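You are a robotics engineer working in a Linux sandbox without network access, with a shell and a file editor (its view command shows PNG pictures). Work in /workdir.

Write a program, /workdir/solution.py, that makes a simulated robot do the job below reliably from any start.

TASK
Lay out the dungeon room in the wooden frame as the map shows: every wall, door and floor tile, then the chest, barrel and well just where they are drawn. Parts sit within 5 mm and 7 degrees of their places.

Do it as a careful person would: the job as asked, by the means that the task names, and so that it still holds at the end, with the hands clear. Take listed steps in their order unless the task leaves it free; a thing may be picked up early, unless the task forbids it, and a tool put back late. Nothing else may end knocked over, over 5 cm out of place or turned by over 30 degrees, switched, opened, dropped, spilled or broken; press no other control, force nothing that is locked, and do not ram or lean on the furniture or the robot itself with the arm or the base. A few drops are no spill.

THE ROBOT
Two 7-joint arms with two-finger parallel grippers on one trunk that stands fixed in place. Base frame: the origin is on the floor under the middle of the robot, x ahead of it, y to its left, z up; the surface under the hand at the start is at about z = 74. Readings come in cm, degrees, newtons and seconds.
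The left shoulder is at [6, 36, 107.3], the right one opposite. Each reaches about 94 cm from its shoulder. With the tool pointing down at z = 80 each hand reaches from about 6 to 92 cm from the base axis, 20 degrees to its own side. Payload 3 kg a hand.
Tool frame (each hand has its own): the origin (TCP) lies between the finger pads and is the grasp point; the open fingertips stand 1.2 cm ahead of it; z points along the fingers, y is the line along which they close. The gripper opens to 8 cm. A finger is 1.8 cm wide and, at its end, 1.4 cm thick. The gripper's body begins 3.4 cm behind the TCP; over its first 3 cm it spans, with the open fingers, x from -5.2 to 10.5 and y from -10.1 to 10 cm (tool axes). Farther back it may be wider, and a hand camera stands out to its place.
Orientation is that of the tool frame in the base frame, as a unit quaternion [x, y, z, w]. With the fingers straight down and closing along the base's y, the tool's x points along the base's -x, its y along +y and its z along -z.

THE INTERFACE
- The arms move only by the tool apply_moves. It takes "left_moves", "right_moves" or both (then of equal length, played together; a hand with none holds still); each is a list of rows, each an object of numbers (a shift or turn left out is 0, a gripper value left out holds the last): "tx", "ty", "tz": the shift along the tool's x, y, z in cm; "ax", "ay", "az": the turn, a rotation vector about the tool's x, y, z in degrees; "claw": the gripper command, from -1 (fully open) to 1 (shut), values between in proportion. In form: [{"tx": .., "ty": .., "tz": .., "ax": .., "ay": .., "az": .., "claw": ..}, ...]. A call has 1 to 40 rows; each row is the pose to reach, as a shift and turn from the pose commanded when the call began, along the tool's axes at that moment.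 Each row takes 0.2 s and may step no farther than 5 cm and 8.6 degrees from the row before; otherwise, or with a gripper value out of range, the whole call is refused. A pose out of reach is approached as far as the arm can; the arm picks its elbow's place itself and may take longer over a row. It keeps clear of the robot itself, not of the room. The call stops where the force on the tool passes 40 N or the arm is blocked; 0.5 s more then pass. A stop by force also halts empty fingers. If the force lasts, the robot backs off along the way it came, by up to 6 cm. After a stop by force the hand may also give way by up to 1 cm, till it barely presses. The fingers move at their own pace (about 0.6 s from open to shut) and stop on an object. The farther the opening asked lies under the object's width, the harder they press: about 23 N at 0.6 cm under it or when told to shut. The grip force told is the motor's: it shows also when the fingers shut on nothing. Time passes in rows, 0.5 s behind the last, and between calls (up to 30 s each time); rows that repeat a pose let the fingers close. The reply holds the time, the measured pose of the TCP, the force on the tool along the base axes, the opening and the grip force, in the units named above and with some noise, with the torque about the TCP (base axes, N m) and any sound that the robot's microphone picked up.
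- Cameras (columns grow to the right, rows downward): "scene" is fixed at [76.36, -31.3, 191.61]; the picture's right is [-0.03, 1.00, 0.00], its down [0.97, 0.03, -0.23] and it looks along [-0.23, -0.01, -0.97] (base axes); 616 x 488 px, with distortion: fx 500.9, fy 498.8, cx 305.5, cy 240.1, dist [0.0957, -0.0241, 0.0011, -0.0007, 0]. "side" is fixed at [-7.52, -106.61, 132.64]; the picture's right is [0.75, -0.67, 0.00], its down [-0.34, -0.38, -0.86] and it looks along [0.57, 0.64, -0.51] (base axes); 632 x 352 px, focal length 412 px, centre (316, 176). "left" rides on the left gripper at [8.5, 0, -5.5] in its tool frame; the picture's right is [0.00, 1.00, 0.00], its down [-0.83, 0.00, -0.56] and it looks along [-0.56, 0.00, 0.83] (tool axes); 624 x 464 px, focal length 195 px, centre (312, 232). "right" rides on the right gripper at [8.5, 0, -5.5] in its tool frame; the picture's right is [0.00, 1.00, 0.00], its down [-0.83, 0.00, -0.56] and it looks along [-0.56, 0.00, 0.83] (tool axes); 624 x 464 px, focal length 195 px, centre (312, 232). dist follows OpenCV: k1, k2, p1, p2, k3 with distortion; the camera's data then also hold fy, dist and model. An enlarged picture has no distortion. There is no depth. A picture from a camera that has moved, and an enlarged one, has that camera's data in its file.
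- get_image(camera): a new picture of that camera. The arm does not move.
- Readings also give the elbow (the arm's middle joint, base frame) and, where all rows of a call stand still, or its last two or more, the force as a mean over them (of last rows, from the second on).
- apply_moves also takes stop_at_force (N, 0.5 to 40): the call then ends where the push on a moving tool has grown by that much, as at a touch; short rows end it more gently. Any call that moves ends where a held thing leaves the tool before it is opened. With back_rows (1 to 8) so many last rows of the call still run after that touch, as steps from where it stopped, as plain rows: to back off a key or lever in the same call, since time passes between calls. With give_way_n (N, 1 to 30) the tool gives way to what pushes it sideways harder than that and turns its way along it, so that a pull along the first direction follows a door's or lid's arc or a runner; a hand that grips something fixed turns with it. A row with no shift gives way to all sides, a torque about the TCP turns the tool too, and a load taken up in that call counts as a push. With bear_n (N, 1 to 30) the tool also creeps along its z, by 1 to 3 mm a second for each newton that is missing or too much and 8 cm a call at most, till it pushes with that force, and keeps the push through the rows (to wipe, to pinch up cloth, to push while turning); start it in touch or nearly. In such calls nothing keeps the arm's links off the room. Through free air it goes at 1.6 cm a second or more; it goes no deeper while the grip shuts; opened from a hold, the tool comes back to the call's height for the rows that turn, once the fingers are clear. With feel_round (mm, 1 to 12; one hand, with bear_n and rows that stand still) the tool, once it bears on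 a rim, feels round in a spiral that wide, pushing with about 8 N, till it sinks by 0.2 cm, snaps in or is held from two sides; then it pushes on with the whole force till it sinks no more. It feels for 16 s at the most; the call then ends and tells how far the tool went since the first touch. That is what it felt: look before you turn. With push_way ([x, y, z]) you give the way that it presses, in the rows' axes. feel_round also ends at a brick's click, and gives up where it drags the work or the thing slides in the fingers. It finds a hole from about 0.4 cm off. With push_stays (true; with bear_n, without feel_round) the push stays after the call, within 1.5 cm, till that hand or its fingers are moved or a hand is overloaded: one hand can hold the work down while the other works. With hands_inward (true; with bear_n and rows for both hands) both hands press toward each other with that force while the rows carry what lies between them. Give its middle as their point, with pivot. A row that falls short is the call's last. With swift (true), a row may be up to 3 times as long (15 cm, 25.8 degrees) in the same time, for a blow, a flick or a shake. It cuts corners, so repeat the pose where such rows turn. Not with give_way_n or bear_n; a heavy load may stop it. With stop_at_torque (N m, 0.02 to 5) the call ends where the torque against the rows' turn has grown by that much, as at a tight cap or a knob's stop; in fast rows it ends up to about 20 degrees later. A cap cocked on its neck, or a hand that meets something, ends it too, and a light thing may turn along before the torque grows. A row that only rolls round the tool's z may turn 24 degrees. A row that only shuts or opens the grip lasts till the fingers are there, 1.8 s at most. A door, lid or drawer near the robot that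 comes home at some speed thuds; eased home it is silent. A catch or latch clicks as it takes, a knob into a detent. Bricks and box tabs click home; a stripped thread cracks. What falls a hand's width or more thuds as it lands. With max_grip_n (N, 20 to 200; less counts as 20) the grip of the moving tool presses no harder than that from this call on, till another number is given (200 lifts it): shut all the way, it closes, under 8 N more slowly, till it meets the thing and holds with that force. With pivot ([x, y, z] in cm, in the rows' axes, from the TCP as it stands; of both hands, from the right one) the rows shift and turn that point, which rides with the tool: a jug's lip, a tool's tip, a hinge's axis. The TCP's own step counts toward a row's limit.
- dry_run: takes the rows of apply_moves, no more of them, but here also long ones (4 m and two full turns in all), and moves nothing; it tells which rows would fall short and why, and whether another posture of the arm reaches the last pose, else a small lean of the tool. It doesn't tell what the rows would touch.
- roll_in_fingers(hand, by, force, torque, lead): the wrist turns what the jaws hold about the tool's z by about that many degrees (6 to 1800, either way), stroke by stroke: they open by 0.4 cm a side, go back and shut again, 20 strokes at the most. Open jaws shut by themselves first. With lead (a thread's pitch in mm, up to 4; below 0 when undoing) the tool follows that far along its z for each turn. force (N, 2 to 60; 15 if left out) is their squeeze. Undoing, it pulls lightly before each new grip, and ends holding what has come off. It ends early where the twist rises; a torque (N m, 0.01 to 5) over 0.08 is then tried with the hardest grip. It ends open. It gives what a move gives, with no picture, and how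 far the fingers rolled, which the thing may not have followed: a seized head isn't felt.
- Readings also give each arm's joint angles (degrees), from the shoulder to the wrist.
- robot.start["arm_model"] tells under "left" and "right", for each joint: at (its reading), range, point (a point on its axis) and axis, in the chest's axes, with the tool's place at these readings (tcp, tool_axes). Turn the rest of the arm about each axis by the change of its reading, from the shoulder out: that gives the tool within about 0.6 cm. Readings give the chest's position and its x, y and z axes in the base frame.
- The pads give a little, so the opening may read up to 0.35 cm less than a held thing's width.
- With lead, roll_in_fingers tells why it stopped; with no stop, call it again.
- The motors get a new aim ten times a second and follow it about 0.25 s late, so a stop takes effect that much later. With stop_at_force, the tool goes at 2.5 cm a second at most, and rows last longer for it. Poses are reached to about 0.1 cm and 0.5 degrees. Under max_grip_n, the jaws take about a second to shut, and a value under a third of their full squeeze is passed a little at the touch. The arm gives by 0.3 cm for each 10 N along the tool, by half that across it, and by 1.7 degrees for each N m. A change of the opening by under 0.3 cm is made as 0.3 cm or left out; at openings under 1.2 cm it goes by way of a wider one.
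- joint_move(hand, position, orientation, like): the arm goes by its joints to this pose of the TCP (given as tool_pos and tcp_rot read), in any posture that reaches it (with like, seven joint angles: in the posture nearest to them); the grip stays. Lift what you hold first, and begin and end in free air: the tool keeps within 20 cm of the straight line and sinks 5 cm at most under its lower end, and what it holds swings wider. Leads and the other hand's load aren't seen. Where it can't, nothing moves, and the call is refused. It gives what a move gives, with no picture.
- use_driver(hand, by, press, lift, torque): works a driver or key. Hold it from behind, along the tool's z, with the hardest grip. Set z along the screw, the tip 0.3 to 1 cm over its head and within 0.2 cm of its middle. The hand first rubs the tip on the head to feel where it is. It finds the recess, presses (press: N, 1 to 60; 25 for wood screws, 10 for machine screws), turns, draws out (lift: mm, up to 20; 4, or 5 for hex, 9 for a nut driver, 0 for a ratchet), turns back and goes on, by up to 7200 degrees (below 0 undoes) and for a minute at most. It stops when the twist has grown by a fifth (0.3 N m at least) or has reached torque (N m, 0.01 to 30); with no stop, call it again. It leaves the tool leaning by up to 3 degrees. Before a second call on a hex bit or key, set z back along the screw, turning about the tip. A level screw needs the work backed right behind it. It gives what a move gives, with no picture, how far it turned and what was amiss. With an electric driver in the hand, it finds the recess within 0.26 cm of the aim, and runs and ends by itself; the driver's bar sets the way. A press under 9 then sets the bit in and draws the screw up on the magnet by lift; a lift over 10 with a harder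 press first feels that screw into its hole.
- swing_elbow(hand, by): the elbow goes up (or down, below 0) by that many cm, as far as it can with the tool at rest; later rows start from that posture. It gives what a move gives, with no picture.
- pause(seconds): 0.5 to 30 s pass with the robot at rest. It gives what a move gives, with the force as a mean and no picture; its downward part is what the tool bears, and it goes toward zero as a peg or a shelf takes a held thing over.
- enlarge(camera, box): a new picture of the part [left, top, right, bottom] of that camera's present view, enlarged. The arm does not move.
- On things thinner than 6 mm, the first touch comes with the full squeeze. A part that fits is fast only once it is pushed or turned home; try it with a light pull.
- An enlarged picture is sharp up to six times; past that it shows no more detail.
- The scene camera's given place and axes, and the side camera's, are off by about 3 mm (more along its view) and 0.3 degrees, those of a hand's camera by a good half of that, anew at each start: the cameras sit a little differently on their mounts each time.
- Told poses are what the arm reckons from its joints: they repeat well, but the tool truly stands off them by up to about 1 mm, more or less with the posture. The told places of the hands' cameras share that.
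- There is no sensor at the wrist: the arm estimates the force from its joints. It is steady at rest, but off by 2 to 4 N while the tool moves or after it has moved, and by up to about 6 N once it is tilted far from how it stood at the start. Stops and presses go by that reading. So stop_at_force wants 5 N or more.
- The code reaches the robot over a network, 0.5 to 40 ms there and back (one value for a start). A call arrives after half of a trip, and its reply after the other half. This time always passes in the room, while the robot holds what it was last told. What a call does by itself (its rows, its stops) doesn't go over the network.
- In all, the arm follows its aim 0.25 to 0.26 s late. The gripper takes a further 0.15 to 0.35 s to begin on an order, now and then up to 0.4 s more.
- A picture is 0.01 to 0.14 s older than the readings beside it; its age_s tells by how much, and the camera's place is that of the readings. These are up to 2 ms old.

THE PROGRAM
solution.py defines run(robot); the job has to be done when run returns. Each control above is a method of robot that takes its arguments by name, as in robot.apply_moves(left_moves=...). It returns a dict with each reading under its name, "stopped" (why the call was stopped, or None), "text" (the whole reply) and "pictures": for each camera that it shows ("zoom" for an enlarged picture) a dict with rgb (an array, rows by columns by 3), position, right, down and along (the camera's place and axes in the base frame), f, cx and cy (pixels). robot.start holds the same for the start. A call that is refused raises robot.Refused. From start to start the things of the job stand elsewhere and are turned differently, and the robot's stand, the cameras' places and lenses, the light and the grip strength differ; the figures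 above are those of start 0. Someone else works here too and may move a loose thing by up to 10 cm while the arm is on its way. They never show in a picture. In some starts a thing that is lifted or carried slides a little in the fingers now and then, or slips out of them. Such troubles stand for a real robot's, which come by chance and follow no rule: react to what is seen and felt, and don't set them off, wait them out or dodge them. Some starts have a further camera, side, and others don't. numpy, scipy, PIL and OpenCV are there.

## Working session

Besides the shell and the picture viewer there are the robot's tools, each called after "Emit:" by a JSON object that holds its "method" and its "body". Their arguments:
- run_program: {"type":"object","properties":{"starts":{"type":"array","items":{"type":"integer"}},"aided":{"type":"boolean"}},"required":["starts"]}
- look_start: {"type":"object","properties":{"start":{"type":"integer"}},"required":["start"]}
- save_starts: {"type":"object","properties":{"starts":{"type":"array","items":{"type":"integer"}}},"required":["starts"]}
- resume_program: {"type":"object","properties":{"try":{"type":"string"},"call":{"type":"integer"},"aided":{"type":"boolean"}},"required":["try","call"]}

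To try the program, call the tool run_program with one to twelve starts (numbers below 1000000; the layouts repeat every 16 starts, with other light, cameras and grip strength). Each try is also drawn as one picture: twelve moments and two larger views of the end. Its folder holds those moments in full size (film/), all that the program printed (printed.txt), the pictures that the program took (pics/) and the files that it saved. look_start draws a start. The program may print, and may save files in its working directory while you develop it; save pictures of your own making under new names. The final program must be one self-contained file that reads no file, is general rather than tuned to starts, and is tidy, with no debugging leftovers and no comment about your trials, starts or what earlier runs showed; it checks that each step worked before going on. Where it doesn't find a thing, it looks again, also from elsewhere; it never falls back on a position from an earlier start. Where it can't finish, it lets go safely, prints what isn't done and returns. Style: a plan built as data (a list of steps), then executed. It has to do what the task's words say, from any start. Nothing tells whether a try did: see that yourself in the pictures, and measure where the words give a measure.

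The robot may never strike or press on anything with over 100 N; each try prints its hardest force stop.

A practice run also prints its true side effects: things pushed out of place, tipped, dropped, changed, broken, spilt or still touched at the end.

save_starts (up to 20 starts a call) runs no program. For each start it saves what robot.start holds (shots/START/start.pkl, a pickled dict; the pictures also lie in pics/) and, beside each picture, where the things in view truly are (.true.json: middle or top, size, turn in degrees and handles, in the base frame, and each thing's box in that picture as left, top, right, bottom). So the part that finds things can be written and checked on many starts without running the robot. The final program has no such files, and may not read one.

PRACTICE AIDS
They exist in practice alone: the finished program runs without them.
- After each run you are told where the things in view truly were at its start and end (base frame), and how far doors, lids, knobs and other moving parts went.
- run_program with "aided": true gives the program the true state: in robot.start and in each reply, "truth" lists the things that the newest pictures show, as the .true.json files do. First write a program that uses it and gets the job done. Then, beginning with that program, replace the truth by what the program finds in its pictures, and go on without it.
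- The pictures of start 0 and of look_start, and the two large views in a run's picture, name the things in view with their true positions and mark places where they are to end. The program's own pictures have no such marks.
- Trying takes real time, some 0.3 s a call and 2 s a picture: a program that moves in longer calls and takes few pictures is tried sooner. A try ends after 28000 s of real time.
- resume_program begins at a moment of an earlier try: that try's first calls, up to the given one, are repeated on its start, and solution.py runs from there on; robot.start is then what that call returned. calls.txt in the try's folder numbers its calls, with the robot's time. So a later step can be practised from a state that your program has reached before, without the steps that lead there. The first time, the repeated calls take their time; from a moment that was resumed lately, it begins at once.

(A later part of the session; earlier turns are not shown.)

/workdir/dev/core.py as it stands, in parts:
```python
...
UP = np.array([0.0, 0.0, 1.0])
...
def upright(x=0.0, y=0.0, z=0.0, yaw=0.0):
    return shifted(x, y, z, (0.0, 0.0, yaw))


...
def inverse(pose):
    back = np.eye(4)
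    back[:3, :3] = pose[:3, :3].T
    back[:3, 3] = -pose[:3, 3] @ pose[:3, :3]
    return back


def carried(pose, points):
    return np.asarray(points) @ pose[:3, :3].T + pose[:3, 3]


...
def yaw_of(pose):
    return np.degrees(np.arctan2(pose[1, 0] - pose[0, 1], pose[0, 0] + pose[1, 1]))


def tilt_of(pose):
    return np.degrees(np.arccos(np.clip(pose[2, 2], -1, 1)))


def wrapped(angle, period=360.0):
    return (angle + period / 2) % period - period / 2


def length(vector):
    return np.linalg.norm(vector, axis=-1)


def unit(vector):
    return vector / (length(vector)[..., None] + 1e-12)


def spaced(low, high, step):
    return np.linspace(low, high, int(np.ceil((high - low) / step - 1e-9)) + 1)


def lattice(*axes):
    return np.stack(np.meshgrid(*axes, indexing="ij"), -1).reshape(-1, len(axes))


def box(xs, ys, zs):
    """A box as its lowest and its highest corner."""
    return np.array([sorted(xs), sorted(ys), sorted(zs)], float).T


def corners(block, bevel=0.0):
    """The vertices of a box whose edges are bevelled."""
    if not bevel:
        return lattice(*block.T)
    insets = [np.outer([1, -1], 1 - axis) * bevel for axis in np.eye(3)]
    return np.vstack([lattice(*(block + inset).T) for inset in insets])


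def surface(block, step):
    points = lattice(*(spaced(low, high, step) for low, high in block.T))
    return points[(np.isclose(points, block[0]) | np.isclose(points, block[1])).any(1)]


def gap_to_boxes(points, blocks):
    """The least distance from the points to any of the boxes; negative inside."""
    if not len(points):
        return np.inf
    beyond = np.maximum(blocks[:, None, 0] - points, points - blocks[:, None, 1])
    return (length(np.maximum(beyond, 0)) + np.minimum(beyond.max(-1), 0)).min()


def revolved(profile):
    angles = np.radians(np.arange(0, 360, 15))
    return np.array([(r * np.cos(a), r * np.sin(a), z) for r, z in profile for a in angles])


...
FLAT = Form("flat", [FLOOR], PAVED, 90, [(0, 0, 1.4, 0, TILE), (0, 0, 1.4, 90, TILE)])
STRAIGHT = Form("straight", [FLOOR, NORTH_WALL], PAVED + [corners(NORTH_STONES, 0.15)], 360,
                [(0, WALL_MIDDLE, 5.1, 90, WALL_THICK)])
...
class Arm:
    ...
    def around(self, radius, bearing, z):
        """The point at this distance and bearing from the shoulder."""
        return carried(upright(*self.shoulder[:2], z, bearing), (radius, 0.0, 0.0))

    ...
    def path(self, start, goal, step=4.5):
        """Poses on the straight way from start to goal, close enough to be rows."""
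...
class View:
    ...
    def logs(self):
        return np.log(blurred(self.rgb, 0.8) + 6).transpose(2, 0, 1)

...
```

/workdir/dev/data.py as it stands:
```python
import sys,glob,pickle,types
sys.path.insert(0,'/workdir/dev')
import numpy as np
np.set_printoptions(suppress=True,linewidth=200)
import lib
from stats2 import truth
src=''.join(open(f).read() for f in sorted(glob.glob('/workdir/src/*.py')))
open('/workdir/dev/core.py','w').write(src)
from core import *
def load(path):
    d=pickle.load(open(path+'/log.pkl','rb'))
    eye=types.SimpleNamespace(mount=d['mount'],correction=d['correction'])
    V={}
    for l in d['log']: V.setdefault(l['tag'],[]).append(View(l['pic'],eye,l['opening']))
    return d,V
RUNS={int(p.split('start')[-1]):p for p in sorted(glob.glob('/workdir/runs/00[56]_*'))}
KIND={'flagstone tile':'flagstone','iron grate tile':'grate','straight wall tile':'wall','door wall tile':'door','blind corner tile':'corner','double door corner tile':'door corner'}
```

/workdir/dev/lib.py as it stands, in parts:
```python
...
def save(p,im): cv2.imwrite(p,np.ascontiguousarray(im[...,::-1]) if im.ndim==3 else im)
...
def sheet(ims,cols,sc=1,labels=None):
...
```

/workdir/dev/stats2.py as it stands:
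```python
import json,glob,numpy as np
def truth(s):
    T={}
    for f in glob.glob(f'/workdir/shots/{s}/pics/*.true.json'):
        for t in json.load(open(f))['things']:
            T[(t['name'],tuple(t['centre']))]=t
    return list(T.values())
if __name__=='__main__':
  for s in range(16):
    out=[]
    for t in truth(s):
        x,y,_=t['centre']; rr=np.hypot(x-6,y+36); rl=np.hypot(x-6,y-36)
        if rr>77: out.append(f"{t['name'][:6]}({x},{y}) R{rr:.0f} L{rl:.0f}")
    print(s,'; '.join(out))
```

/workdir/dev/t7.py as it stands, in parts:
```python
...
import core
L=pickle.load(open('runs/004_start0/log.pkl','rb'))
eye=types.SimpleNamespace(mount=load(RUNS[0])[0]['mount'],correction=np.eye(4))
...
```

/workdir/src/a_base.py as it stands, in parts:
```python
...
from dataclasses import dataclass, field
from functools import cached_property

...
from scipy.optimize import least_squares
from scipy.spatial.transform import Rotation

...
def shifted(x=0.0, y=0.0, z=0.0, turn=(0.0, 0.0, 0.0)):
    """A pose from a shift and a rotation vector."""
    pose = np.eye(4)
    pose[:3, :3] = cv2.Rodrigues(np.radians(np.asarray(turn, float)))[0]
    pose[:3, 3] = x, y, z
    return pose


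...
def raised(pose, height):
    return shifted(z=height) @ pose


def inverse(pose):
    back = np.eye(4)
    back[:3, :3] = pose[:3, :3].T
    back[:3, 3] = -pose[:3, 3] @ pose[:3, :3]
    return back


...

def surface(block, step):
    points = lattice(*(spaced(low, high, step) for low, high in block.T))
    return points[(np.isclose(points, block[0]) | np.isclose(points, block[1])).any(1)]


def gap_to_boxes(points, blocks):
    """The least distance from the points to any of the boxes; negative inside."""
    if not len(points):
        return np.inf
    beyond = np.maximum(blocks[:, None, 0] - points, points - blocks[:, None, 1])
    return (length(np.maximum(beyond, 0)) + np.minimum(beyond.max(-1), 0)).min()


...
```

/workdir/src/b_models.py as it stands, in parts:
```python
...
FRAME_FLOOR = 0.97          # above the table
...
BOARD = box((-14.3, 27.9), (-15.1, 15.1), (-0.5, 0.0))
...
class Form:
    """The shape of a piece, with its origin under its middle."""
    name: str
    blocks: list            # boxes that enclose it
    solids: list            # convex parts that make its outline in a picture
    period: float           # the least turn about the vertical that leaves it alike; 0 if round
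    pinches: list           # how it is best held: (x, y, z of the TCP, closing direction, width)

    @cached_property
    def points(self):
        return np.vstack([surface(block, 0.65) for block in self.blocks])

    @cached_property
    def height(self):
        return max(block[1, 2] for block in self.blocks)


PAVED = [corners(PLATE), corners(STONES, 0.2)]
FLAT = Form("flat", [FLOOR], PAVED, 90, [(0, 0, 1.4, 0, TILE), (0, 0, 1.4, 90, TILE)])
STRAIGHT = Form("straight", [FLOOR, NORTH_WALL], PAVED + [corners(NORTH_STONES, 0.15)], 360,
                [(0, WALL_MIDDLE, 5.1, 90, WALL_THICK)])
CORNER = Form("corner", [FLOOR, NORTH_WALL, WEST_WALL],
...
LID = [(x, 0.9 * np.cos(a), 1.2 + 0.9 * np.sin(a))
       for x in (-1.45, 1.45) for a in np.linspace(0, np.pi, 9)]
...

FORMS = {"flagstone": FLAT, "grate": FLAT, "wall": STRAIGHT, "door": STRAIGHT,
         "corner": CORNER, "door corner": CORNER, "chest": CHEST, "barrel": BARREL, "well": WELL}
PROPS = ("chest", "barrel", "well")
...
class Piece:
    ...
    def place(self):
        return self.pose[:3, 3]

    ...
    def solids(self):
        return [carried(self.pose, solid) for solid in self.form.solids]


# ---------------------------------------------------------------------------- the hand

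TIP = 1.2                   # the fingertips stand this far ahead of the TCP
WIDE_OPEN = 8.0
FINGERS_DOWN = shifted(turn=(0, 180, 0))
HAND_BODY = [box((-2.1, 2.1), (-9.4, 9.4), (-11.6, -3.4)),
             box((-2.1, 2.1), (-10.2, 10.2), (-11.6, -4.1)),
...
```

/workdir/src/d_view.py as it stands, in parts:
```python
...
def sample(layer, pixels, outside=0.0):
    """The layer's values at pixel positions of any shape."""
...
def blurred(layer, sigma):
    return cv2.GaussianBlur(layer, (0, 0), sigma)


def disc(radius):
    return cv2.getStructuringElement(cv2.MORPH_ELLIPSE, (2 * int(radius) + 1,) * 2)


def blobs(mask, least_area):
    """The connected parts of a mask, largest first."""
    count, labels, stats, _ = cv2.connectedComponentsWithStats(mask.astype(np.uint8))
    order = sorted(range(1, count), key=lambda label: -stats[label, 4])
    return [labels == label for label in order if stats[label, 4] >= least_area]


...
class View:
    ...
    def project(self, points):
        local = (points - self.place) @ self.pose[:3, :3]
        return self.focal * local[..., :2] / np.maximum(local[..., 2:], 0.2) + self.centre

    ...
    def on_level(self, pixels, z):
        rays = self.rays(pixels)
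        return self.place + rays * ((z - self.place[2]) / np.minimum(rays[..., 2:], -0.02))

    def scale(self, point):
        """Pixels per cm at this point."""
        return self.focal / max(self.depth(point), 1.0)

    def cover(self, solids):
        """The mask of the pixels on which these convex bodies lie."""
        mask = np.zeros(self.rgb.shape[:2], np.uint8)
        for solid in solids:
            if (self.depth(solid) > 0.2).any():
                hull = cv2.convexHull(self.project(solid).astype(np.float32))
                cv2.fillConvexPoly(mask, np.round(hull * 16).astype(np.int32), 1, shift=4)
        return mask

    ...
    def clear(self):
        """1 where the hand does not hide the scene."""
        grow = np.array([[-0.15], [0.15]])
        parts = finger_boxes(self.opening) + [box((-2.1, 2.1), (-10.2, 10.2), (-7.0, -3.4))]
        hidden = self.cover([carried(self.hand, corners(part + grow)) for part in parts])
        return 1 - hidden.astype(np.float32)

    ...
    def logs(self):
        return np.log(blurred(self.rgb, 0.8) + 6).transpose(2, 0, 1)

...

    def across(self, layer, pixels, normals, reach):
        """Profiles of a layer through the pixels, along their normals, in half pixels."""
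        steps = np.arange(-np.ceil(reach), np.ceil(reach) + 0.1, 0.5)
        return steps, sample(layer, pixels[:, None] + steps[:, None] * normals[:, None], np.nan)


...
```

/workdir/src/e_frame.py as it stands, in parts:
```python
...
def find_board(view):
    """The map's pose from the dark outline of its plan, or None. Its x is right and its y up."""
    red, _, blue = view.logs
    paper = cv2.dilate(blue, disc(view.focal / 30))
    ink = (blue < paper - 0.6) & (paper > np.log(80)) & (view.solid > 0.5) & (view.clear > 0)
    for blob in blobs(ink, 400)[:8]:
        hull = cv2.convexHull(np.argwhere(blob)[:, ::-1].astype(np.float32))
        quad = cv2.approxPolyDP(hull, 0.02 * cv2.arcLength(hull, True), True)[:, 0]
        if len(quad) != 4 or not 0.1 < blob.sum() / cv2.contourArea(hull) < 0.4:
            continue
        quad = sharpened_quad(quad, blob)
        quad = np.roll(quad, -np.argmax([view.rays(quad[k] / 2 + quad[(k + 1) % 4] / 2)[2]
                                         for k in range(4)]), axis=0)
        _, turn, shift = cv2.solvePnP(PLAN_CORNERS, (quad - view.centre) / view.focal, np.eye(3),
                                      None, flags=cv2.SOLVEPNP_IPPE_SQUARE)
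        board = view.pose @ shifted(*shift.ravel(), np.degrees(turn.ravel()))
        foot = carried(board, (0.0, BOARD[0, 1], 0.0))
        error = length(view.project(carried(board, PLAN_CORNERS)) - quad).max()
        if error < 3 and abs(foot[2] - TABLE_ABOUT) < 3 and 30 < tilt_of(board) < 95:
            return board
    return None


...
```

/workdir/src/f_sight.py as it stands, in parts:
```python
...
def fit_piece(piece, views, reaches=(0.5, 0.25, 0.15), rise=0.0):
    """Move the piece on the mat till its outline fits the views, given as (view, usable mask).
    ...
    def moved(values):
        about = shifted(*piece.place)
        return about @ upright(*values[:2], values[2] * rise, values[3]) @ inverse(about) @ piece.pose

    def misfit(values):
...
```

View /workdir/dev/a.png

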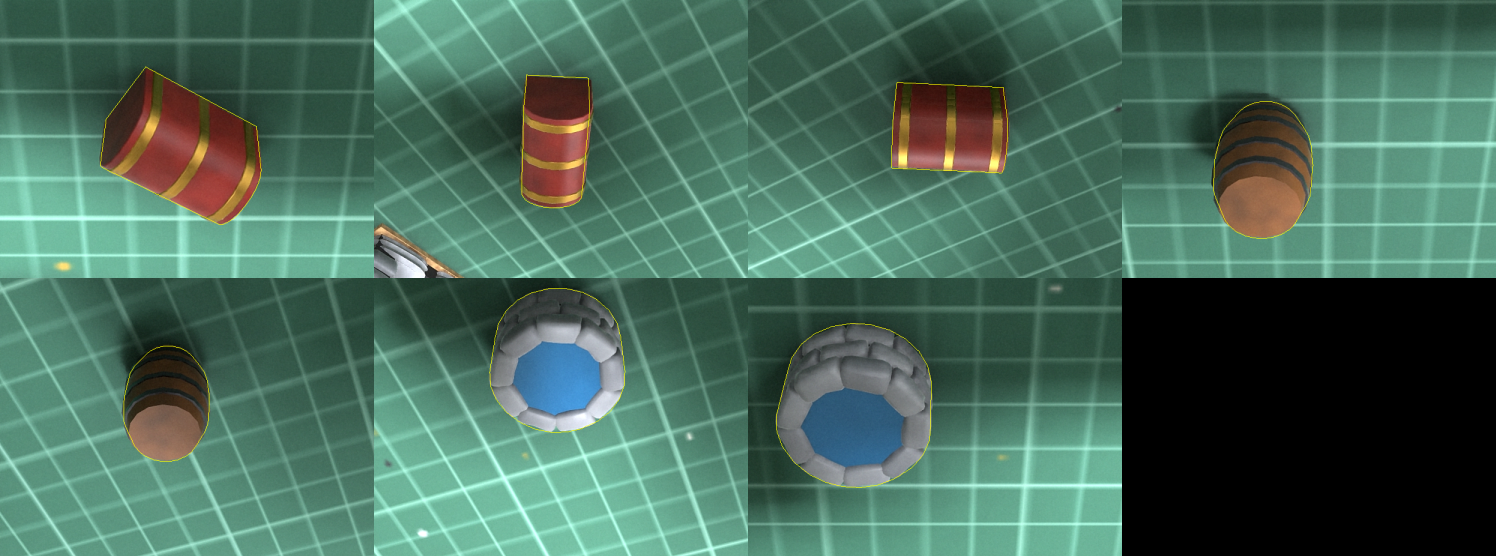

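```bash
cd /workdir && python - <<'E'
s=open('src/b_models.py').read()
a=s.index('LID = [');b=s.index('FORMS = {')
s=s[:a]+'''LID = [(x, 0.85 * np.cos(a), 1.5 + 0.6 * np.sin(a))
       for x in (-1.48, 1.48) for a in np.linspace(0, np.pi, 9)]
CHEST = Form("chest", [box((-1.48, 1.48), (-0.85, 0.85), (0, 2.1))],
             [np.vstack([lattice((-1.48, 1.48), (-0.85, 0.85), (0,)), LID])], 180,
             [(0, 0, 1.95, 0, 2.96), (0, 0, 1.95, 90, 1.7)])
BARREL = Form("barrel", [box((-1.05, 1.05), (-1.05, 1.05), (0, 2.75))],
              [revolved([(0.8, 0), (1.01, 0.7), (1.07, 1.38), (1.01, 2.05), (0.8, 2.75)])], 0,
              [(0, 0, 1.95, turn, 2.14) for turn in range(0, 180, 30)])
WELL = Form("well", [box((-1.6, 1.6), (-1.6, 1.6), (0, 2.0))],
            [revolved([(1.46, 0), (1.6, 0.2), (1.6, 1.8), (1.46, 2.0)])], 0,
            [(0, 0, 1.95, turn, 3.2) for turn in range(0, 180, 30)])

'''+s[b:]
open('src/b_models.py','w').write(s)
E
cat >> src/f_sight.py <<'E'


class Hull:
    """The space over the mat that no view shows to be empty, as depth below its surface."""

    STEP, LEVEL = 0.4, 0.5

    def __init__(self, views, low, high, table):
        self.low, self.table = np.array(low), table
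        axes = [np.arange(start, end, self.STEP) for start, end in zip(low, high)]
        points = lattice(*axes, table + self.LEVEL * np.arange(15)).astype(np.float32)
        depth, support = np.full(len(points), 0.25, np.float32), np.zeros(len(points))
        for view, known in views:
            empty = ((view.solid < 0.5) & (known > 0)).astype(np.uint8)
            empty = cv2.morphologyEx(empty, cv2.MORPH_OPEN, disc(1))
            inside = (cv2.distanceTransform(1 - empty, cv2.DIST_L2, 3)
                      - cv2.distanceTransform(empty, cv2.DIST_L2, 3))
            pixels = view.project(points)
            reach = np.maximum(view.depth(points), 1.0) / view.focal
            depth = np.minimum(depth, sample(inside, pixels, 1e3) * reach)
            support += sample(known, pixels) > 0.5
        shape = (len(axes[0]), len(axes[1]), -1)
        self.depth = np.where(support >= 1, np.maximum(depth, -1), -0.15).reshape(shape)
        self.support = support.reshape(shape)

    def fits(self, form, rest):
        """Poses in which the form, resting that way, lies within the hull."""
        inner = (self.depth[..., 1] > 0.1) & (self.support[..., 1] >= 2)
        cells = np.argwhere(cv2.dilate(inner.astype(np.uint8), disc(2)))
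        period = form.period if tilt_of(rest) < 1 else 360
        yaws = np.arange(0, max(period, 1), 7.5)
        scores = []
        for yaw in yaws:
            probes = carried(upright(yaw=yaw) @ rest, form.probes) / (self.STEP, self.STEP, self.LEVEL)
            x, y, z = np.round(probes).astype(int).T
            values = self.depth[np.clip(cells[:, :1] + x, 0, len(self.depth) - 1),
                                np.clip(cells[:, 1:] + y, 0, self.depth.shape[1] - 1), z]
            scores.append((values + 2 * np.minimum(values, 0)).mean(1))
        scores = np.array(scores).reshape(len(yaws), len(cells))
        while scores.size and scores.max() > 0.0:
            turn, cell = np.unravel_index(scores.argmax(), scores.shape)
            yield upright(*(self.low + cells[cell] * self.STEP), self.table, yaws[turn]) @ rest
            alike = np.abs(wrapped(yaws - yaws[turn], max(period, 1))) <= 45
            scores[np.ix_(alike, length(cells - cells[cell]) * self.STEP < 2.4)] = -1


def explained(piece, views, taken):
    """The area in the views that the piece accounts for, less what speaks against it."""
    area = 0.0
    for (view, known), mask in zip(views, taken):
        inside = (view.cover(piece.solids) > 0) & (known > 0)
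        solid = view.solid[inside]
        area += (solid * (1 - mask[inside]) - 3 * (1 - solid)).sum() / view.scale(piece.place) ** 2
    return area


def recognise(views, hull, kinds):
    """The pieces that best account for what is not mat in the views."""
    def seen(piece):
        return [index for index, (view, _) in enumerate(views) if view.shows(piece.place)]

    def worth(piece):
        some = seen(piece)
        return explained(piece, [views[k] for k in some], [taken[k] for k in some]) / max(len(some), 2)

    taken = [np.zeros(view.solid.shape, np.uint8) for view, _ in views]
    found = []
    for group, least in (([kind for kind in kinds if kind not in PROPS], 8.0),
                         ([kind for kind in kinds if kind in PROPS], 1.0)):
        guesses = []
        for form, kind in {FORMS[kind]: kind for kind in group}.items():
            guesses += [Piece(kind, pose) for rest in form.rests for pose in hull.fits(form, rest)]
        guesses = [guess for guess in guesses if worth(guess) > 0]
        for guess in guesses:
            fit_piece(guess, [views[k] for k in seen(guess)], (0.5, 0.25))
        while guesses:
            worths = [worth(guess) for guess in guesses]
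            best = guesses[np.argmax(worths)]
            if max(worths) < least:
                break
            found.append(best)
            for (view, _), mask in zip(views, taken):
                mask |= cv2.dilate(view.cover(best.solids), disc(1))
            guesses = [guess for guess, value in zip(guesses, worths)
                       if value >= least and best.gap_to(guess.core) > -0.2]
    return found
E
python - <<'E'
s=open('/workdir/src/b_models.py').read()
s=s.replace('''    @cached_property
    def height(self):''','''    @cached_property
    def probes(self):
        """Points a little under its surface."""
        inset = np.array([[0.35], [-0.35]])
        points = np.vstack([surface(block + inset, 1.1) for block in self.blocks])
        return points if self.period else points * (0.75, 0.75, 1)

    @cached_property
    def rests(self):
        return [np.eye(4)]

    @cached_property
    def height(self):''')
s=s.replace('''        return [carried(self.pose, solid) for solid in self.form.solids]
''','''        return [carried(self.pose, solid) for solid in self.form.solids]

    @property
    def core(self):
        return carried(self.pose, self.form.probes)

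    def gap_to(self, points):
        return gap_to_boxes(carried(inverse(self.pose), points), np.array(self.form.blocks))
''')
open('/workdir/src/b_models.py','w').write(s)
s=open('/workdir/src/d_view.py').read()
s=s.replace('''    def cover(self, solids):''','''    def shows(self, point):
        return self.depth(point) > 3 and (np.abs(self.project(point) / self.size - 0.5) < 0.52).all()

    def cover(self, solids):''')
s=s.replace('''    def across(self, layer''','''    @cached_property
    def over_mat(self):
        """1 within the outline of the mat."""
        mask = np.zeros(self.solid.shape, np.uint8)
        mat = cv2.morphologyEx((self.solid < 0.2).astype(np.uint8), cv2.MORPH_OPEN, disc(4))
        parts = blobs(mat, 0.01 * mat.size)
        if parts:
            cv2.fillConvexPoly(mask, cv2.convexHull(cv2.findNonZero(np.uint8(sum(parts)))), 1)
        return cv2.erode(mask, disc(2))

    def across(self, layer''')
open('/workdir/src/d_view.py','w').write(s)
E
cat > dev/t8.py <<'E'
from data import *
import time
def fixtures(d):
    tz=d['frame'][2,3]-FRAME_FLOOR
    b=carried(d['board'],corners(BOARD+np.array([[-.4],[.4]]))); fl=b.copy(); fl[:,2]=tz
    return [carried(d['frame'],corners(box((-12.1,12.1),(-12.1,12.1),(-1,.7)))),np.vstack([b,fl])],tz
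for s in (map(int,sys.argv[1:]) if sys.argv[1:] else RUNS):
    d,V=load(RUNS[s]); fx,tz=fixtures(d)
    vs=[(v,v.clear*v.over_mat*(1-v.cover(fx))) for v in V['survey']+V['map']+V['first']]
    t=time.time(); H=Hull(vs,(18,-100),(100,26),tz); t1=time.time()
    F=recognise(vs,H,list(FORMS)); t2=time.time()
    out=[]
    rest=list(F)
    for T in truth(s):
        k=KIND[T['name']]; p=min(F,key=lambda p:length(p.place[:2]-T['centre'][:2])); 
        e=p.place[:2]-T['centre'][:2]; dy=wrapped(yaw_of(p.pose)-T['yaw' if 'yaw' in T else 'turn'],p.form.period or 360)
        if length(e)<1 and p in rest: rest.remove(p)
        if length(e)>.35 or abs(dy)>2 or p.form is not FORMS[k]: out.append((k,T['centre'],p.kind,e.round(2),round(dy,1)))
    print(s,len(F),round(t1-t,1),round(t2-t1,1),out,[(p.kind,p.place[:2].round(1).tolist()) for p in rest])
    ims=[]
    for v,k in vs:
        im=(v.rgb*(.5+.7*k[...,None])).clip(0,255).astype(np.uint8)
        for p in F:
            if v.shows(p.place): cv2.drawContours(im,cv2.findContours(v.cover(p.solids),0,1)[0],-1,(255,255,0),1)
        ims.append(im)
    lib.save('/workdir/dev/a.png',lib.sheet(ims,4,.7))
    lib.save('/workdir/dev/b.png',lib.sheet([((H.depth[...,k]+1)*200).astype(np.uint8) for k in (1,10)],2,2))
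E
python -c "
import sys; sys.path.insert(0,'dev')
from stats2 import truth; print(truth(0)[0])"; python dev/t8.py
```

```text
{'name': 'flagstone tile', 'centre': [62.7, -14.5, 74.4], 'size': [5.1, 5.1, 0.9], 'yaw': 11.0, 'tilt': 0, 'foot_top_z': [74.0, 74.9], 'box': [83, 151, 122, 185]}
13 19 2.2 7.6 [] [('well', [77.5, -67.0]), ('chest', [53.4, 1.9]), ('barrel', [56.2, -74.0])]
6 19 1.6 9.6 [('flagstone', [72.0, -15.3, 74.4], 'grate', array([-0.03, -0.06]), np.float64(2.4)), ('wall', [90.4, -6.3, 76.9], 'door corner', array([-0.02,  0.03]), np.float64(-0.8))] [('well', [71.8, -50.8]), ('chest', [48.8, -0.9]), ('barrel', [82.7, -60.6])]
0 19 1.2 8.3 [] [('well', [64.5, -69.3]), ('chest', [54.6, -9.6]), ('barrel', [46.9, -87.1])]
10 19 1.5 7.3 [('door corner', [38.5, -55.8, 76.9], 'door corner', array([ 0.15, -0.02]), np.float64(2.7))] [('chest', [38.6, -16.8]), ('well', [88.1, -64.3]), ('barrel', [48.6, -78.9])]
12 19 1.6 7.6 [] [('well', [67.4, -78.2]), ('chest', [51.6, -21.0]), ('barrel', [48.0, -55.1])]
14 19 1.8 9.0 [('flagstone', [67.1, -12.5, 74.4], 'grate', array([-0.06,  0.05]), np.float64(2.2)), ('corner', [80.6, 13.2, 76.9], 'door corner', array([-0.09,  0.01]), np.float64(-3.4))] [('well', [61.9, -79.9]), ('chest', [61.1, 18.1]), ('barrel', [46.4, -79.8])]
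2 19 1.5 8.3 [] [('well', [64.0, -56.1]), ('chest', [62.2, -7.8]), ('barrel', [57.9, -51.9])]
8 19 1.5 11.0 [] [('well', [61.3, -78.9]), ('chest', [52.0, -20.9]), ('barrel', [42.7, -41.7])]
```

```bash
cd /workdir && cat > dev/t9.py <<'E'
from data import *
import os
exec(open('/workdir/dev/t8.py').read().split("for s in")[0])
def patch(views,piece,points,normal,others):
    out=[]
    P=carried(piece.pose,points); n=piece.pose[:3,:3]@normal
    for v,k in views:
        c=unit(v.place-P.mean(0))@n
        px=v.project(P)
        nearer=[s for o in others if o is not piece and length(o.place-v.place)<length(piece.place-v.place) for s in o.solids]
        ok=sample(v.clear*(1-v.cover(nearer)),px).min()>.9 and v.depth(P).min()>3
        out.append((c*v.scale(P[0])*ok if c>.25 else 0,np.median(sample(np.ascontiguousarray(v.logs.transpose(1,2,0)),px),0)))
    return out
R={}
for s in RUNS:
    d,V=load(RUNS[s]); fx,tz=fixtures(d)
    vs=[(v,v.clear*v.over_mat*(1-v.cover(fx))) for v in V['survey']+V['map']+V['first']]
    P=[Piece(KIND[T['name']],upright(*T['centre'][:2],tz,T['yaw'])) for T in truth(s)]
    for p in P:
        fit_piece(p,[x for x in vs if x[0].shows(p.place)])
        f=[]
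        if p.form is FLAT:
            a=patch(vs,p,lattice(spaced(-1.3,1.3,.2),spaced(-1.3,1.3,.2),[.8]),UP,P); b=patch(vs,p,np.vstack([lattice(spaced(-2,2,.2),[-2.15,2.15],[.9]),lattice([-2.15,2.15],spaced(-2,2,.2),[.9])]),UP,P)
            f=[(min(x[0],y[0]),x[1]-y[1]) for x,y in zip(a,b)]
        else:
            for turn in ([0] if p.form is STRAIGHT else [0,90]):
                T=upright(yaw=turn); sh=0 if p.form is STRAIGHT else (.4 if turn==0 else -.4)
                for side in(-1,1):
                    n=T[:3,1]*side
                    a=patch(vs,p,carried(T,lattice(spaced(-.6,.6,.2)+sh*0,[1.95+side*.3],spaced(2,3.6,.2))),n,P)
                    b=patch(vs,p,carried(T,lattice([-2.05,2.05] if p.form is STRAIGHT or side>0 else [2.1*np.sign(sh)],[1.95+side*.54],spaced(1.5,5.5,.2))),n,P)
                    f+=[(min(x[0],y[0]),x[1]-y[1]) for x,y in zip(a,b)]
        w=np.array([x[0] for x in f]); v=np.array([x[1] for x in f])
        m=(w[:,None]*v).sum(0)/max(w.sum(),1e-6)
        R.setdefault(p.kind,[]).append((s,w.sum(),m.mean(),m[1]-m[0]))
for k,r in R.items():
    r=np.array(r); print(k,'w',r[:,1].min().round(1),np.median(r[:,1]).round(1),'dark',np.percentile(r[:,2],[0,10,50,90,100]).round(2),'green',np.percentile(r[:,3],[0,10,50,90,100]).round(2))
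L=pickle.load(open('runs/004_start0/log.pkl','rb'))
lib.save('dev/a.png',lib.sheet([np.asarray(L[i]['pic']['rgb']) for i in (10,11,12,13,14,15,16,17,22,23)],5,.55))
E
python dev/t9.py
```

```text
flagstone w 11.2 29.1 dark [-0.09 -0.03 -0.02  0.01  0.01] green [-0.01 -0.01 -0.01 -0.   -0.  ]
grate w 11.6 28.4 dark [-1.06 -1.04 -0.96 -0.87 -0.87] green [-0.02 -0.02 -0.01 -0.01 -0.  ]
wall w 0.0 13.4 dark [-0.3  -0.15 -0.1  -0.07  0.  ] green [-0.06 -0.04 -0.02  0.    0.01]
door corner w 5.9 23.8 dark [-1.   -0.98 -0.87 -0.69 -0.59] green [-0.    0.05  0.12  0.14  0.15]
corner w 5.1 22.7 dark [-0.26 -0.23 -0.17 -0.02  0.02] green [-0.04 -0.03 -0.01 -0.   -0.  ]
door w 0.0 9.7 dark [-1.29 -1.26 -0.98 -0.74  0.  ] green [0.   0.01 0.08 0.16 0.26]
```

View /workdir/dev/a.png

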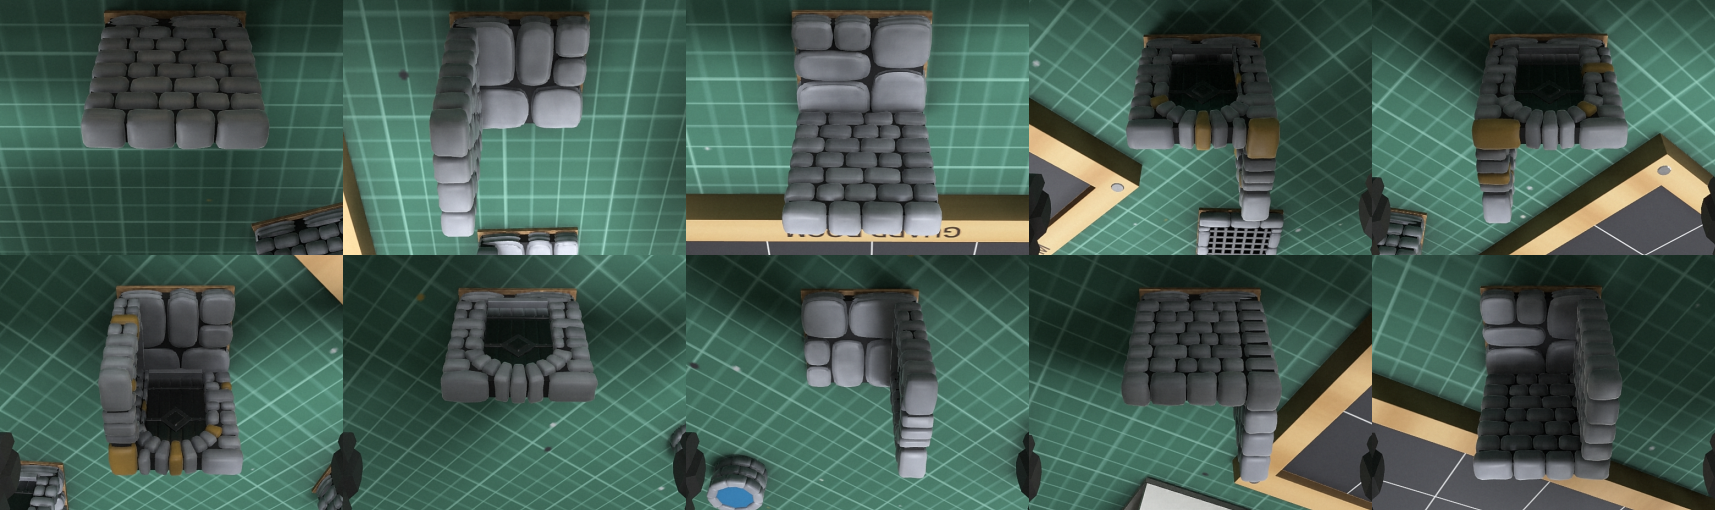

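```bash
cd /workdir && python - <<'E'
s=open('src/a_base.py').read()
a=s.index('def surface(');b=s.index('def gap_to_boxes')
s=s[:a]+'''def surface(block, step, faces=1):
    """Points on a box that lie on at least so many of its faces: 2 gives its edges."""
    points = lattice(*(spaced(low, high, step) for low, high in block.T))
    return points[(np.isclose(points, block[0]) | np.isclose(points, block[1])).sum(1) >= faces]


def grown(block, margin):
    return block + np.array([[-margin], [margin]])


'''+s[b:]
s=s.replace('''def inverse(pose):''','''def at_height(pose, z):
    return raised(pose, z - pose[2, 3])


def about(point, motion):
    """The motion, made about a point instead of the origin."""
    return shifted(*point) @ motion @ shifted(*np.negative(point))


def inverse(pose):''')
s=s.replace("from functools import cached_property","from functools import cached_property, lru_cache")
s=s.replace("from scipy.spatial.transform","from scipy.spatial import ConvexHull\nfrom scipy.spatial.transform")
open('src/a_base.py','w').write(s)
E
cat > src/b_models.py <<'E'

# ---------------------------------------------------------------------------- shapes

TIP = 1.2                   # the fingertips stand this far ahead of the TCP
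WIDE_OPEN = 8.0
PLAY = 0.55                 # between an open finger and the piece
FINGERS_DOWN = shifted(turn=(0, 180, 0))


def hand_pose(place, yaw=0.0, lean=0.0):
    """Fingers down; at yaw 0 the camera is on the robot's side and a lean lifts the fingers away."""
    return upright(*place, yaw) @ FINGERS_DOWN @ shifted(turn=(0, -lean, 0))


@dataclass(eq=False)
class Grasp:
    pose: np.ndarray        # of the hand, in the piece's axes
    width: float
    cost: float

    @property
    def opening(self):
        return self.width + 2 * PLAY


def pinch(tips, closing, width, cost=0.0):
    """The grasps with the fingertips at one place that close along one level direction."""
    return [Grasp(hand_pose(tips, closing + side, lean) @ shifted(z=-TIP), width, cost)
            for side in (-90, 90) for lean in range(-60, 61, 15)]


@dataclass(eq=False)
class Form:
    """The shape of a thing. A piece has its origin under its middle."""
    blocks: list            # boxes that enclose it
    solids: list = ()       # convex parts that make its outline in a picture
    period: float = 360     # the least turn about the vertical that leaves it alike; 0 if round
    grasps: list = ()

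    @cached_property
    def edges(self):
        return np.vstack([surface(block, 0.6, 2) for block in self.blocks])

    @cached_property
    def probes(self):
        """Points a little under its surface."""
        points = np.vstack([surface(grown(block, -0.35), 1.1) for block in self.blocks])
        return points if self.period else points * (0.75, 0.75, 1)

    @cached_property
    def rests(self):
        return [np.eye(4)]

    @cached_property
    def reach(self):
        return length(self.edges).max()

    @cached_property
    def height(self):
        return self.edges[:, 2].max()


@dataclass(eq=False)
class Body:
    form: Form
    pose: np.ndarray
    kind: str = None

    @property
    def place(self):
        return self.pose[:3, 3]

    @property
    def edges(self):
        return carried(self.pose, self.form.edges)

    @property
    def solids(self):
        return [carried(self.pose, solid) for solid in self.form.solids]

    def gap_to(self, points):
        return gap_to_boxes(carried(inverse(self.pose), points), np.array(self.form.blocks))

    def touches(self, other, margin):
        if other.gap_to(self.place[None]) > self.form.reach + margin:
            return False
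        if self.gap_to(other.place[None]) > other.form.reach + margin:
            return False
        return self.gap_to(other.edges) < margin or other.gap_to(self.edges) < margin


# ---------------------------------------------------------------------------- the things

TABLE_ABOUT = 74.0
MAT_LOW, MAT_HIGH = (18.0, -100.0), (100.0, 28.0)       # where pieces may lie

CELLS = 4
CELL = 5.17                 # pitch of the frame's grid
FRAME_INNER = 10.35         # half widths of the frame; its origin is the middle of its floor
FRAME_OUTER = 11.95
FRAME_FLOOR = 0.97          # above the table
RIM = 0.6                   # above the frame's floor
WHOLE, SIDE = (-FRAME_OUTER, FRAME_OUTER), np.array([FRAME_INNER, FRAME_OUTER])
FRAME = Form([box(WHOLE, WHOLE, (-FRAME_FLOOR, 0))]
             + [box(*spans, (0, RIM)) for side in (SIDE, -SIDE)
                for spans in ((side, WHOLE), (WHOLE, side))],
             [corners(grown(box(WHOLE, WHOLE, (-FRAME_FLOOR, RIM)), 0.15))])

PLAN_SIDE = 24.1            # the square plan on the map; the map's origin is its middle
MAP_SPAN, MAP_FOOT = (-14.5, 28.1), -15.2
MAP = Form([box(MAP_SPAN, (MAP_FOOT, -MAP_FOOT), (-13.0, 0.0))],
           [np.array([(x, y, z) for x in np.add(MAP_SPAN, (-0.3, 0.3))
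                      for y, z in ((-15.7, 0.3), (15.6, 0.3), (15.6, -1.0), (-7.5, -14.0))])])

TILE = 5.08
HALF = TILE / 2
PAVING = 0.9
WALL_TOP = 5.9
WALL_MIDDLE = 1.95
WALL_THICK = 1.08

FLOOR = box((-HALF, HALF), (-HALF, HALF), (0.0, PAVING))
NORTH_WALL = box((-HALF, HALF), (1.41, 2.49), (0.0, WALL_TOP))
WEST_WALL = box((-2.49, -1.41), (-HALF, HALF), (0.0, WALL_TOP))
PAVED = [corners(box((-HALF, HALF), (-HALF, HALF), (0.0, 0.25))),
         corners(box((-2.5, 2.5), (-2.5, 2.5), (0.1, PAVING)), 0.2)]
NORTH_STONES = corners(box((-2.47, 2.47), (1.41, 2.49), (0.6, WALL_TOP)), 0.15)
WEST_STONES = corners(box((-2.49, -1.41), (-2.47, 2.47), (0.6, WALL_TOP)), 0.15)
LID = [(x, 0.85 * np.cos(a), 1.5 + 0.6 * np.sin(a))
       for x in (-1.48, 1.48) for a in np.linspace(0, np.pi, 9)]


def joined(lists):
    return list(itertools.chain.from_iterable(lists))


FLAT = Form([FLOOR], PAVED, 90, joined(
    pinch((0, 0, z), closing, TILE, cost)
    for closing in (0, 90) for z, cost in ((0.2, 0), (0.42, 1), (0.65, 2), (0.85, 3))))
STRAIGHT = Form([FLOOR, NORTH_WALL], PAVED + [NORTH_STONES], 360, joined(
    [pinch((0, WALL_MIDDLE, 3.9), 90, WALL_THICK), pinch((0, WALL_MIDDLE, 4.2), 0, TILE, 2)]
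    + [pinch((x, WALL_MIDDLE, 4.6), 90, WALL_THICK, 3) for x in (-1.4, 1.4)]))
CORNER = Form([FLOOR, NORTH_WALL, WEST_WALL], STRAIGHT.solids + [WEST_STONES], 360, joined(
    pinch((along, WALL_MIDDLE, z), 90, WALL_THICK, cost)
    + pinch((-WALL_MIDDLE, -along, z), 0, WALL_THICK, cost)
    for along, z, cost in ((0.4, 3.9, 0), (1.4, 4.4, 2))))
CHEST = Form([box((-1.48, 1.48), (-0.85, 0.85), (0, 2.1))],
             [np.vstack([lattice((-1.48, 1.48), (-0.85, 0.85), (0,)), LID])], 180,
             pinch((0, 0, 0.8), 0, 2.96) + pinch((0, 0, 0.8), 90, 1.7, 0.5))
BARREL = Form([box((-1.05, 1.05), (-1.05, 1.05), (0, 2.75))],
              [revolved([(0.8, 0), (1.01, 0.7), (1.07, 1.38), (1.01, 2.05), (0.8, 2.75)])], 0,
              joined(pinch((0, 0, 0.8), closing, 2.14) for closing in range(0, 180, 15)))
WELL = Form([box((-1.6, 1.6), (-1.6, 1.6), (0, 2.0))],
            [revolved([(1.46, 0), (1.6, 0.2), (1.6, 1.8), (1.46, 2.0)])], 0,
            joined(pinch((0, 0, 0.8), closing, 3.2) for closing in range(0, 180, 15)))

FORMS = {"flagstone": FLAT, "grate": FLAT, "wall": STRAIGHT, "door": STRAIGHT,
         "corner": CORNER, "door corner": CORNER, "chest": CHEST, "barrel": BARREL, "well": WELL}
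PROPS = ("chest", "barrel", "well")

HAND_BODY = [box((-2.1, 2.1), (-9.4, 9.4), (-11.6, -3.4)),
             box((-2.1, 2.1), (-10.2, 10.2), (-11.6, -4.1)),
             box((7.2, 10.9), (-1.5, 1.5), (-8.5, -4.9)),
             box((2.0, 8.0), (-0.7, 0.7), (-10.0, -6.7)),
             box((-5.3, -2.1), (-2.0, 2.0), (-8.3, -4.4)),
             box((-3.0, 3.0), (-9.0, 9.0), (-15.5, -11.0)),
             box((-4.3, 4.3), (-4.3, 4.3), (-26.0, -11.0))]


def finger_boxes(opening):
    parts = [(0.95, 0.0, 1.45, -0.65, TIP), (1.05, 0.8, 2.0, -1.5, -0.6),
             (1.1, 1.05, 2.55, -3.4, -1.5)]
    return [box((-half, half), (side * (opening / 2 + inner), side * (opening / 2 + outer)), span)
            for half, inner, outer, *span in parts for side in (-1, 1)]


@lru_cache
def hand_form(opening):
    return Form(HAND_BODY + finger_boxes(opening))

E
python - <<'E'
s=open('/workdir/src/e_frame.py').read()
s=s.replace("(0.0, BOARD[0, 1], 0.0)","(0.0, MAP_FOOT, 0.0)")
open('/workdir/src/e_frame.py','w').write(s)
s=open('/workdir/src/d_view.py').read()
s=s.replace('''        grow = np.array([[-0.15], [0.15]])
''','').replace("corners(part + grow)","corners(grown(part, 0.15))")
s=s.replace('''        return np.log(blurred(self.rgb, 0.8) + 6).transpose(2, 0, 1)''','''        return np.log(blurred(self.rgb, 0.8) + 6).transpose(2, 0, 1).copy()''')
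open('/workdir/src/d_view.py','w').write(s)
s=open('/workdir/src/f_sight.py').read()
s=s.replace('''        about = shifted(*piece.place)
        return about @ upright(*values[:2], values[2] * rise, values[3]) @ inverse(about) @ piece.pose
''','''        return about(piece.place, upright(*values[:2], values[2] * rise, values[3])) @ piece.pose
''')
a=s.index('def recognise(')
s=s[:a]+'''def recognise(views, hull):
    """The pieces that best account for what is not mat in the views. Their kinds are left open."""
    def seen(piece):
        return [index for index, (view, _) in enumerate(views) if view.shows(piece.place)]

    def worth(piece):
        some = seen(piece)
        area = explained(piece, [views[k] for k in some], [taken[k] for k in some])
        return area / max(len(some), 2)

    taken = [np.zeros(view.solid.shape, np.uint8) for view, _ in views]
    found = []
    for forms, least in (((FLAT, STRAIGHT, CORNER), 8.0), ((CHEST, BARREL, WELL), 1.0)):
        guesses = [Body(form, pose) for form in forms for rest in form.rests
                   for pose in hull.fits(form, rest)]
        guesses = [guess for guess in guesses if worth(guess) > 0]
        for guess in guesses:
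            fit_piece(guess, [views[k] for k in seen(guess)], (0.5, 0.25))
        while guesses:
            worths = [worth(guess) for guess in guesses]
            best = guesses[np.argmax(worths)]
            if max(worths) < least:
                break
            found.append(best)
            for (view, _), mask in zip(views, taken):
                mask |= cv2.dilate(view.cover(best.solids), disc(1))
            guesses = [guess for guess, value in zip(guesses, worths) if value >= least
                       and best.gap_to(carried(guess.pose, guess.form.probes)) > -0.2]
    return found


def telltales(form):
    """Faces that show a grate or a door, as (normal, points on that, points on the stones by it)."""
    if form is FLAT:
        middle, border = spaced(-1.3, 1.3, 0.2), lattice(spaced(-2, 2, 0.2), (-2.15, 2.15), [PAVING])
        return [(UP, lattice(middle, middle, [0.8]), np.vstack([border, border[:, [1, 0, 2]]]))]
    faces = []
    for turn, free_end in ((0, 1), (90, -1))[:len(form.blocks) - 1]:
        wall = upright(yaw=turn)
        for side in (-1, 1):
            jambs = [2.1 * free_end] if form is CORNER and side < 0 else [-2.05, 2.05]
            leaf = lattice(spaced(-0.6, 0.6, 0.2), [WALL_MIDDLE + 0.3 * side], spaced(2, 3.6, 0.2))
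            stones = lattice(jambs, [WALL_MIDDLE + 0.54 * side], spaced(1.5, 5.5, 0.2))
            faces.append((side * wall[:3, 1], carried(wall, leaf), carried(wall, stones)))
    return faces


def kind_of(piece, views, others):
    """Which kind a piece of that form is, or None if the views do not show it."""
    plain, *marked = [kind for kind, form in FORMS.items() if form is piece.form]
    if not marked:
        return plain
    weight = darkness = 0.0
    for view in views:
        distance = length(piece.place - view.place)
        nearer = [other for other in others if length(other.place - view.place) < distance]
        free = view.clear * (1 - view.cover(joined(other.solids for other in nearer)))
        for normal, *patches in telltales(piece.form):
            inner, outer = (carried(piece.pose, patch) for patch in patches)
            facing = unit(view.place - inner.mean(0)) @ piece.pose[:3, :3] @ normal
            if facing > 0.25 and sample(free, view.project(np.vstack([inner, outer]))).min() > 0.9:
                shades = [np.median(sample(view.logs[0], view.project(p))) for p in (inner, outer)]
                weight += facing * view.scale(piece.place)
                darkness += facing * view.scale(piece.place) * (shades[1] - shades[0])
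    if weight < 4 or abs(darkness / weight - 0.47) < 0.13:
        return None
    return marked[0] if darkness / weight > 0.47 else plain
'''
open('/workdir/src/f_sight.py','w').write(s)
E
cat > src/g_skin.py <<'E'


# ---------------------------------------------------------------------------- following a piece

def first_hits(piece, origin, rays):
    """Where rays from one point first meet the piece, in its own axes; nan where they miss."""
    origin, rays = carried(inverse(piece.pose), origin), rays @ piece.pose[:3, :3]
    nearest = np.full(len(rays), np.nan)
    for solid in piece.form.solids:
        planes = ConvexHull(solid).equations
        slopes = rays @ planes[:, :3].T
        reach = -(planes[:, :3] @ origin + planes[:, 3]) / np.where(slopes == 0, 1e-9, slopes)
        entry = np.where(slopes < 0, reach, -np.inf).max(1)
        leave = np.where(slopes >= 0, reach, np.inf).min(1)
        nearest = np.fmin(nearest, np.where(entry < leave, entry, np.nan))
    return origin + nearest[:, None] * rays


class Skin:
    """The look of a piece, from a picture in which its pose is known, to find it again by."""

    COARSE, FINE = 0.14, 0.05       # the sizes of the detail that is compared
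    IN_FINGERS = [(x, 0, z, 0, turn, 0) for x, z, turn in lattice(
        spaced(-1.4, 1.4, 0.2), spaced(-0.8, 1.6, 0.2), spaced(-30, 30, 3))]
    LET_GO = [(x, y, z, 0, 0, turn) for x, y, z, turn in lattice(
        spaced(-0.6, 0.6, 0.2), spaced(-0.6, 0.6, 0.2), spaced(-0.4, 0.8, 0.4), spaced(-8, 8, 4))]

    def __init__(self, view, piece):
        self.scale = view.scale(piece.place)
        mask = cv2.erode(view.cover(piece.solids), disc(0.08 * self.scale)) * view.clear
        pixels = np.argwhere(mask > 0)[:, ::-1].astype(float)
        pixels = np.random.default_rng(0).permutation(pixels)[:2500]
        points = first_hits(piece, view.place, view.rays(pixels))
        hit = np.isfinite(points[:, 0])
        self.points = points[hit]
        self.looks = {size: sample(self.features(view, piece, size), pixels[hit])
                      for size in (self.COARSE, self.FINE)}

    @staticmethod
    def features(view, piece, size):
        """Local contrast and colour, which change little with the light; nan behind the hand."""
        red, green, blue = view.logs
        sigma = size * view.scale(piece.place)
        grey = (red + green + blue) / 3
        layers = [grey - blurred(grey, 2.5 * sigma + 3), 0.6 * (red - green), 0.6 * (blue - green)]
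        features = blurred(np.dstack(layers), sigma)
        features[view.clear == 0] = np.nan
        return features

    def find(self, view, piece, motions):
        """The piece's pose among these motions in the hand's axes, and how alike it looks there."""
        def posed(motion):
            return view.hand @ shifted(*motion[:3], motion[3:]) @ inverse(view.hand) @ piece.pose

        def errors(poses, size, count):
            points = np.array([carried(pose, self.points[:count]) for pose in poses])
            return sample(features[size], view.project(points), np.nan) - self.looks[size][:count]

        def unlikeness(poses, size, count):
            spread = self.looks[size][:, 0].var() + 1e-3
            squares = np.minimum((errors(poses, size, count) ** 2).sum(-1) / spread, 3.0)
            return np.nan_to_num(squares, nan=1.2).mean(-1)

        def refined(motion):
            for size, count in ((self.COARSE, 800), (self.FINE, 2500)):
                def misfit(step):
                    found = errors([posed(motion + step * freedom)], size, count)
                    return np.nan_to_num(found).ravel()

                def slopes(step):
                    return np.column_stack([(misfit(step + d) - misfit(step - d)) / 0.06
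                                            for d in 0.03 * np.eye(6)])

                spread = self.looks[size][:, 0].std() + 0.02
                step = least_squares(misfit, np.zeros(6), slopes, loss="cauchy", f_scale=spread / 2,
                                     max_nfev=12).x
                motion = motion + step * freedom
            return posed(motion)

        motions = np.array(motions, float)
        freedom = (np.ptp(motions, axis=0) > 0) * (1, 1, 1, 12, 12, 12)
        features = {size: self.features(view, piece, size) for size in self.looks}
        rough = unlikeness([posed(motion) for motion in motions], self.COARSE, 300)
        poses = [refined(motion) for motion in [np.zeros(6), *motions[np.argsort(rough)[:3]]]]
        scores = unlikeness(poses, self.FINE, 2500)
        best = np.argmin(scores - (0.03, 0, 0, 0))
        return poses[best], 1 - scores[best] / 1.5
E
cat > src/h_scene.py <<'E'


# ---------------------------------------------------------------------------- the scene

class Scene:
    """What stands where, and what the hand would touch there."""

    def __init__(self, frame, board):
        self.frame, self.board = Body(FRAME, frame, "frame"), Body(MAP, board, "map")
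        self.loose, self.laid = [], []

    @property
    def table(self):
        return self.frame.place[2] - FRAME_FLOOR

    def known(self, view, others=()):
        """1 where the view would show the mat if no loose piece but the others lay there."""
        bodies = [self.frame, self.board, *self.laid, *others]
        hidden = cv2.dilate(view.cover(joined(body.solids for body in bodies)), disc(2))
        return view.clear * view.over_mat * (1 - hidden)

    def recognise(self, views):
        masked = [(view, self.known(view)) for view in views]
        self.loose = recognise(masked, Hull(masked, MAT_LOW, MAT_HIGH, self.table))
        for piece in self.loose:
            showing = [view for view in views if view.shows(piece.place)]
            self.fit(piece, showing, (0.25, 0.15))
            piece.kind = kind_of(piece, showing, self.besides(piece) + self.laid + [self.board])

    def besides(self, piece):
        return [other for other in self.loose if other is not piece]

    def fit(self, piece, views, *options):
        usable = [(view, self.known(view, self.besides(piece))) for view in views]
        return fit_piece(piece, usable, *options)

    def agrees_with(self, view, place):
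        """Whether the view shows the loose pieces around this place where they are thought to be."""
        scale = view.scale(place)
        expected = view.cover(joined(piece.solids for piece in self.loose))
        extra = (view.solid > 0.5) & (cv2.dilate(expected, disc(0.5 * scale)) == 0)
        missing = (view.solid < 0.5) & (cv2.erode(expected, disc(0.4 * scale)) > 0)
        wrong = np.uint8((extra | missing) & (self.known(view) > 0))
        for blob in blobs(cv2.morphologyEx(wrong, cv2.MORPH_OPEN, disc(0.2 * scale)), 20):
            spot = view.on_level(np.argwhere(blob).mean(0)[::-1], self.table)
            if length(spot - place) < 22 and blob.sum() > 0.8 * view.scale(spot) ** 2:
                return False
        return True

    def blockers(self, bodies, margin=0.0, ignore=None):
        """The loose pieces that any of the bodies touches; None if one touches something fixed."""
        fixed = [(self.board, 0.5), (self.frame, 0.1)] + [(piece, 0.2) for piece in self.laid]
        for body in bodies:
            if body.edges[:, 2].min() < self.table + max(margin, 0.12):
                return None
            if any(body.touches(other, max(margin, least)) for other, least in fixed):
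                return None
        return [piece for piece in self.besides(ignore)
                if any(body.touches(piece, max(margin, 0.35)) for body in bodies)]

    def free_spots(self, piece, arm):
        """Places on the mat with room for the hand around them, the best first."""
        spots = np.array([arm.around(radius, bearing, self.table) for radius, bearing
                          in lattice(spaced(33, 70, 3), spaced(-60, 60, 4))])
        spots = spots[(spots[:, 0] > MAT_LOW[0] + 10) & (spots[:, 1] > MAT_LOW[1] + 14)
                      & (spots[:, 1] < MAT_HIGH[1] - 14)]
        bodies = [self.frame, self.board, *self.besides(piece)]
        room = np.array([min(body.gap_to(spot[None] + UP) for body in bodies) for spot in spots])
        merit = np.minimum(room, 11.0) - 0.08 * length(spots - piece.place)
        merit[(room < 5) | (length(spots - piece.place) < 5)] = -np.inf
        best = []
        while len(best) < 3 and np.isfinite(merit.max()):
            best.append(spots[merit.argmax()])
            merit[length(spots - best[-1]) < 8] = -np.inf
        return best
E
```

```text
(no output)
```

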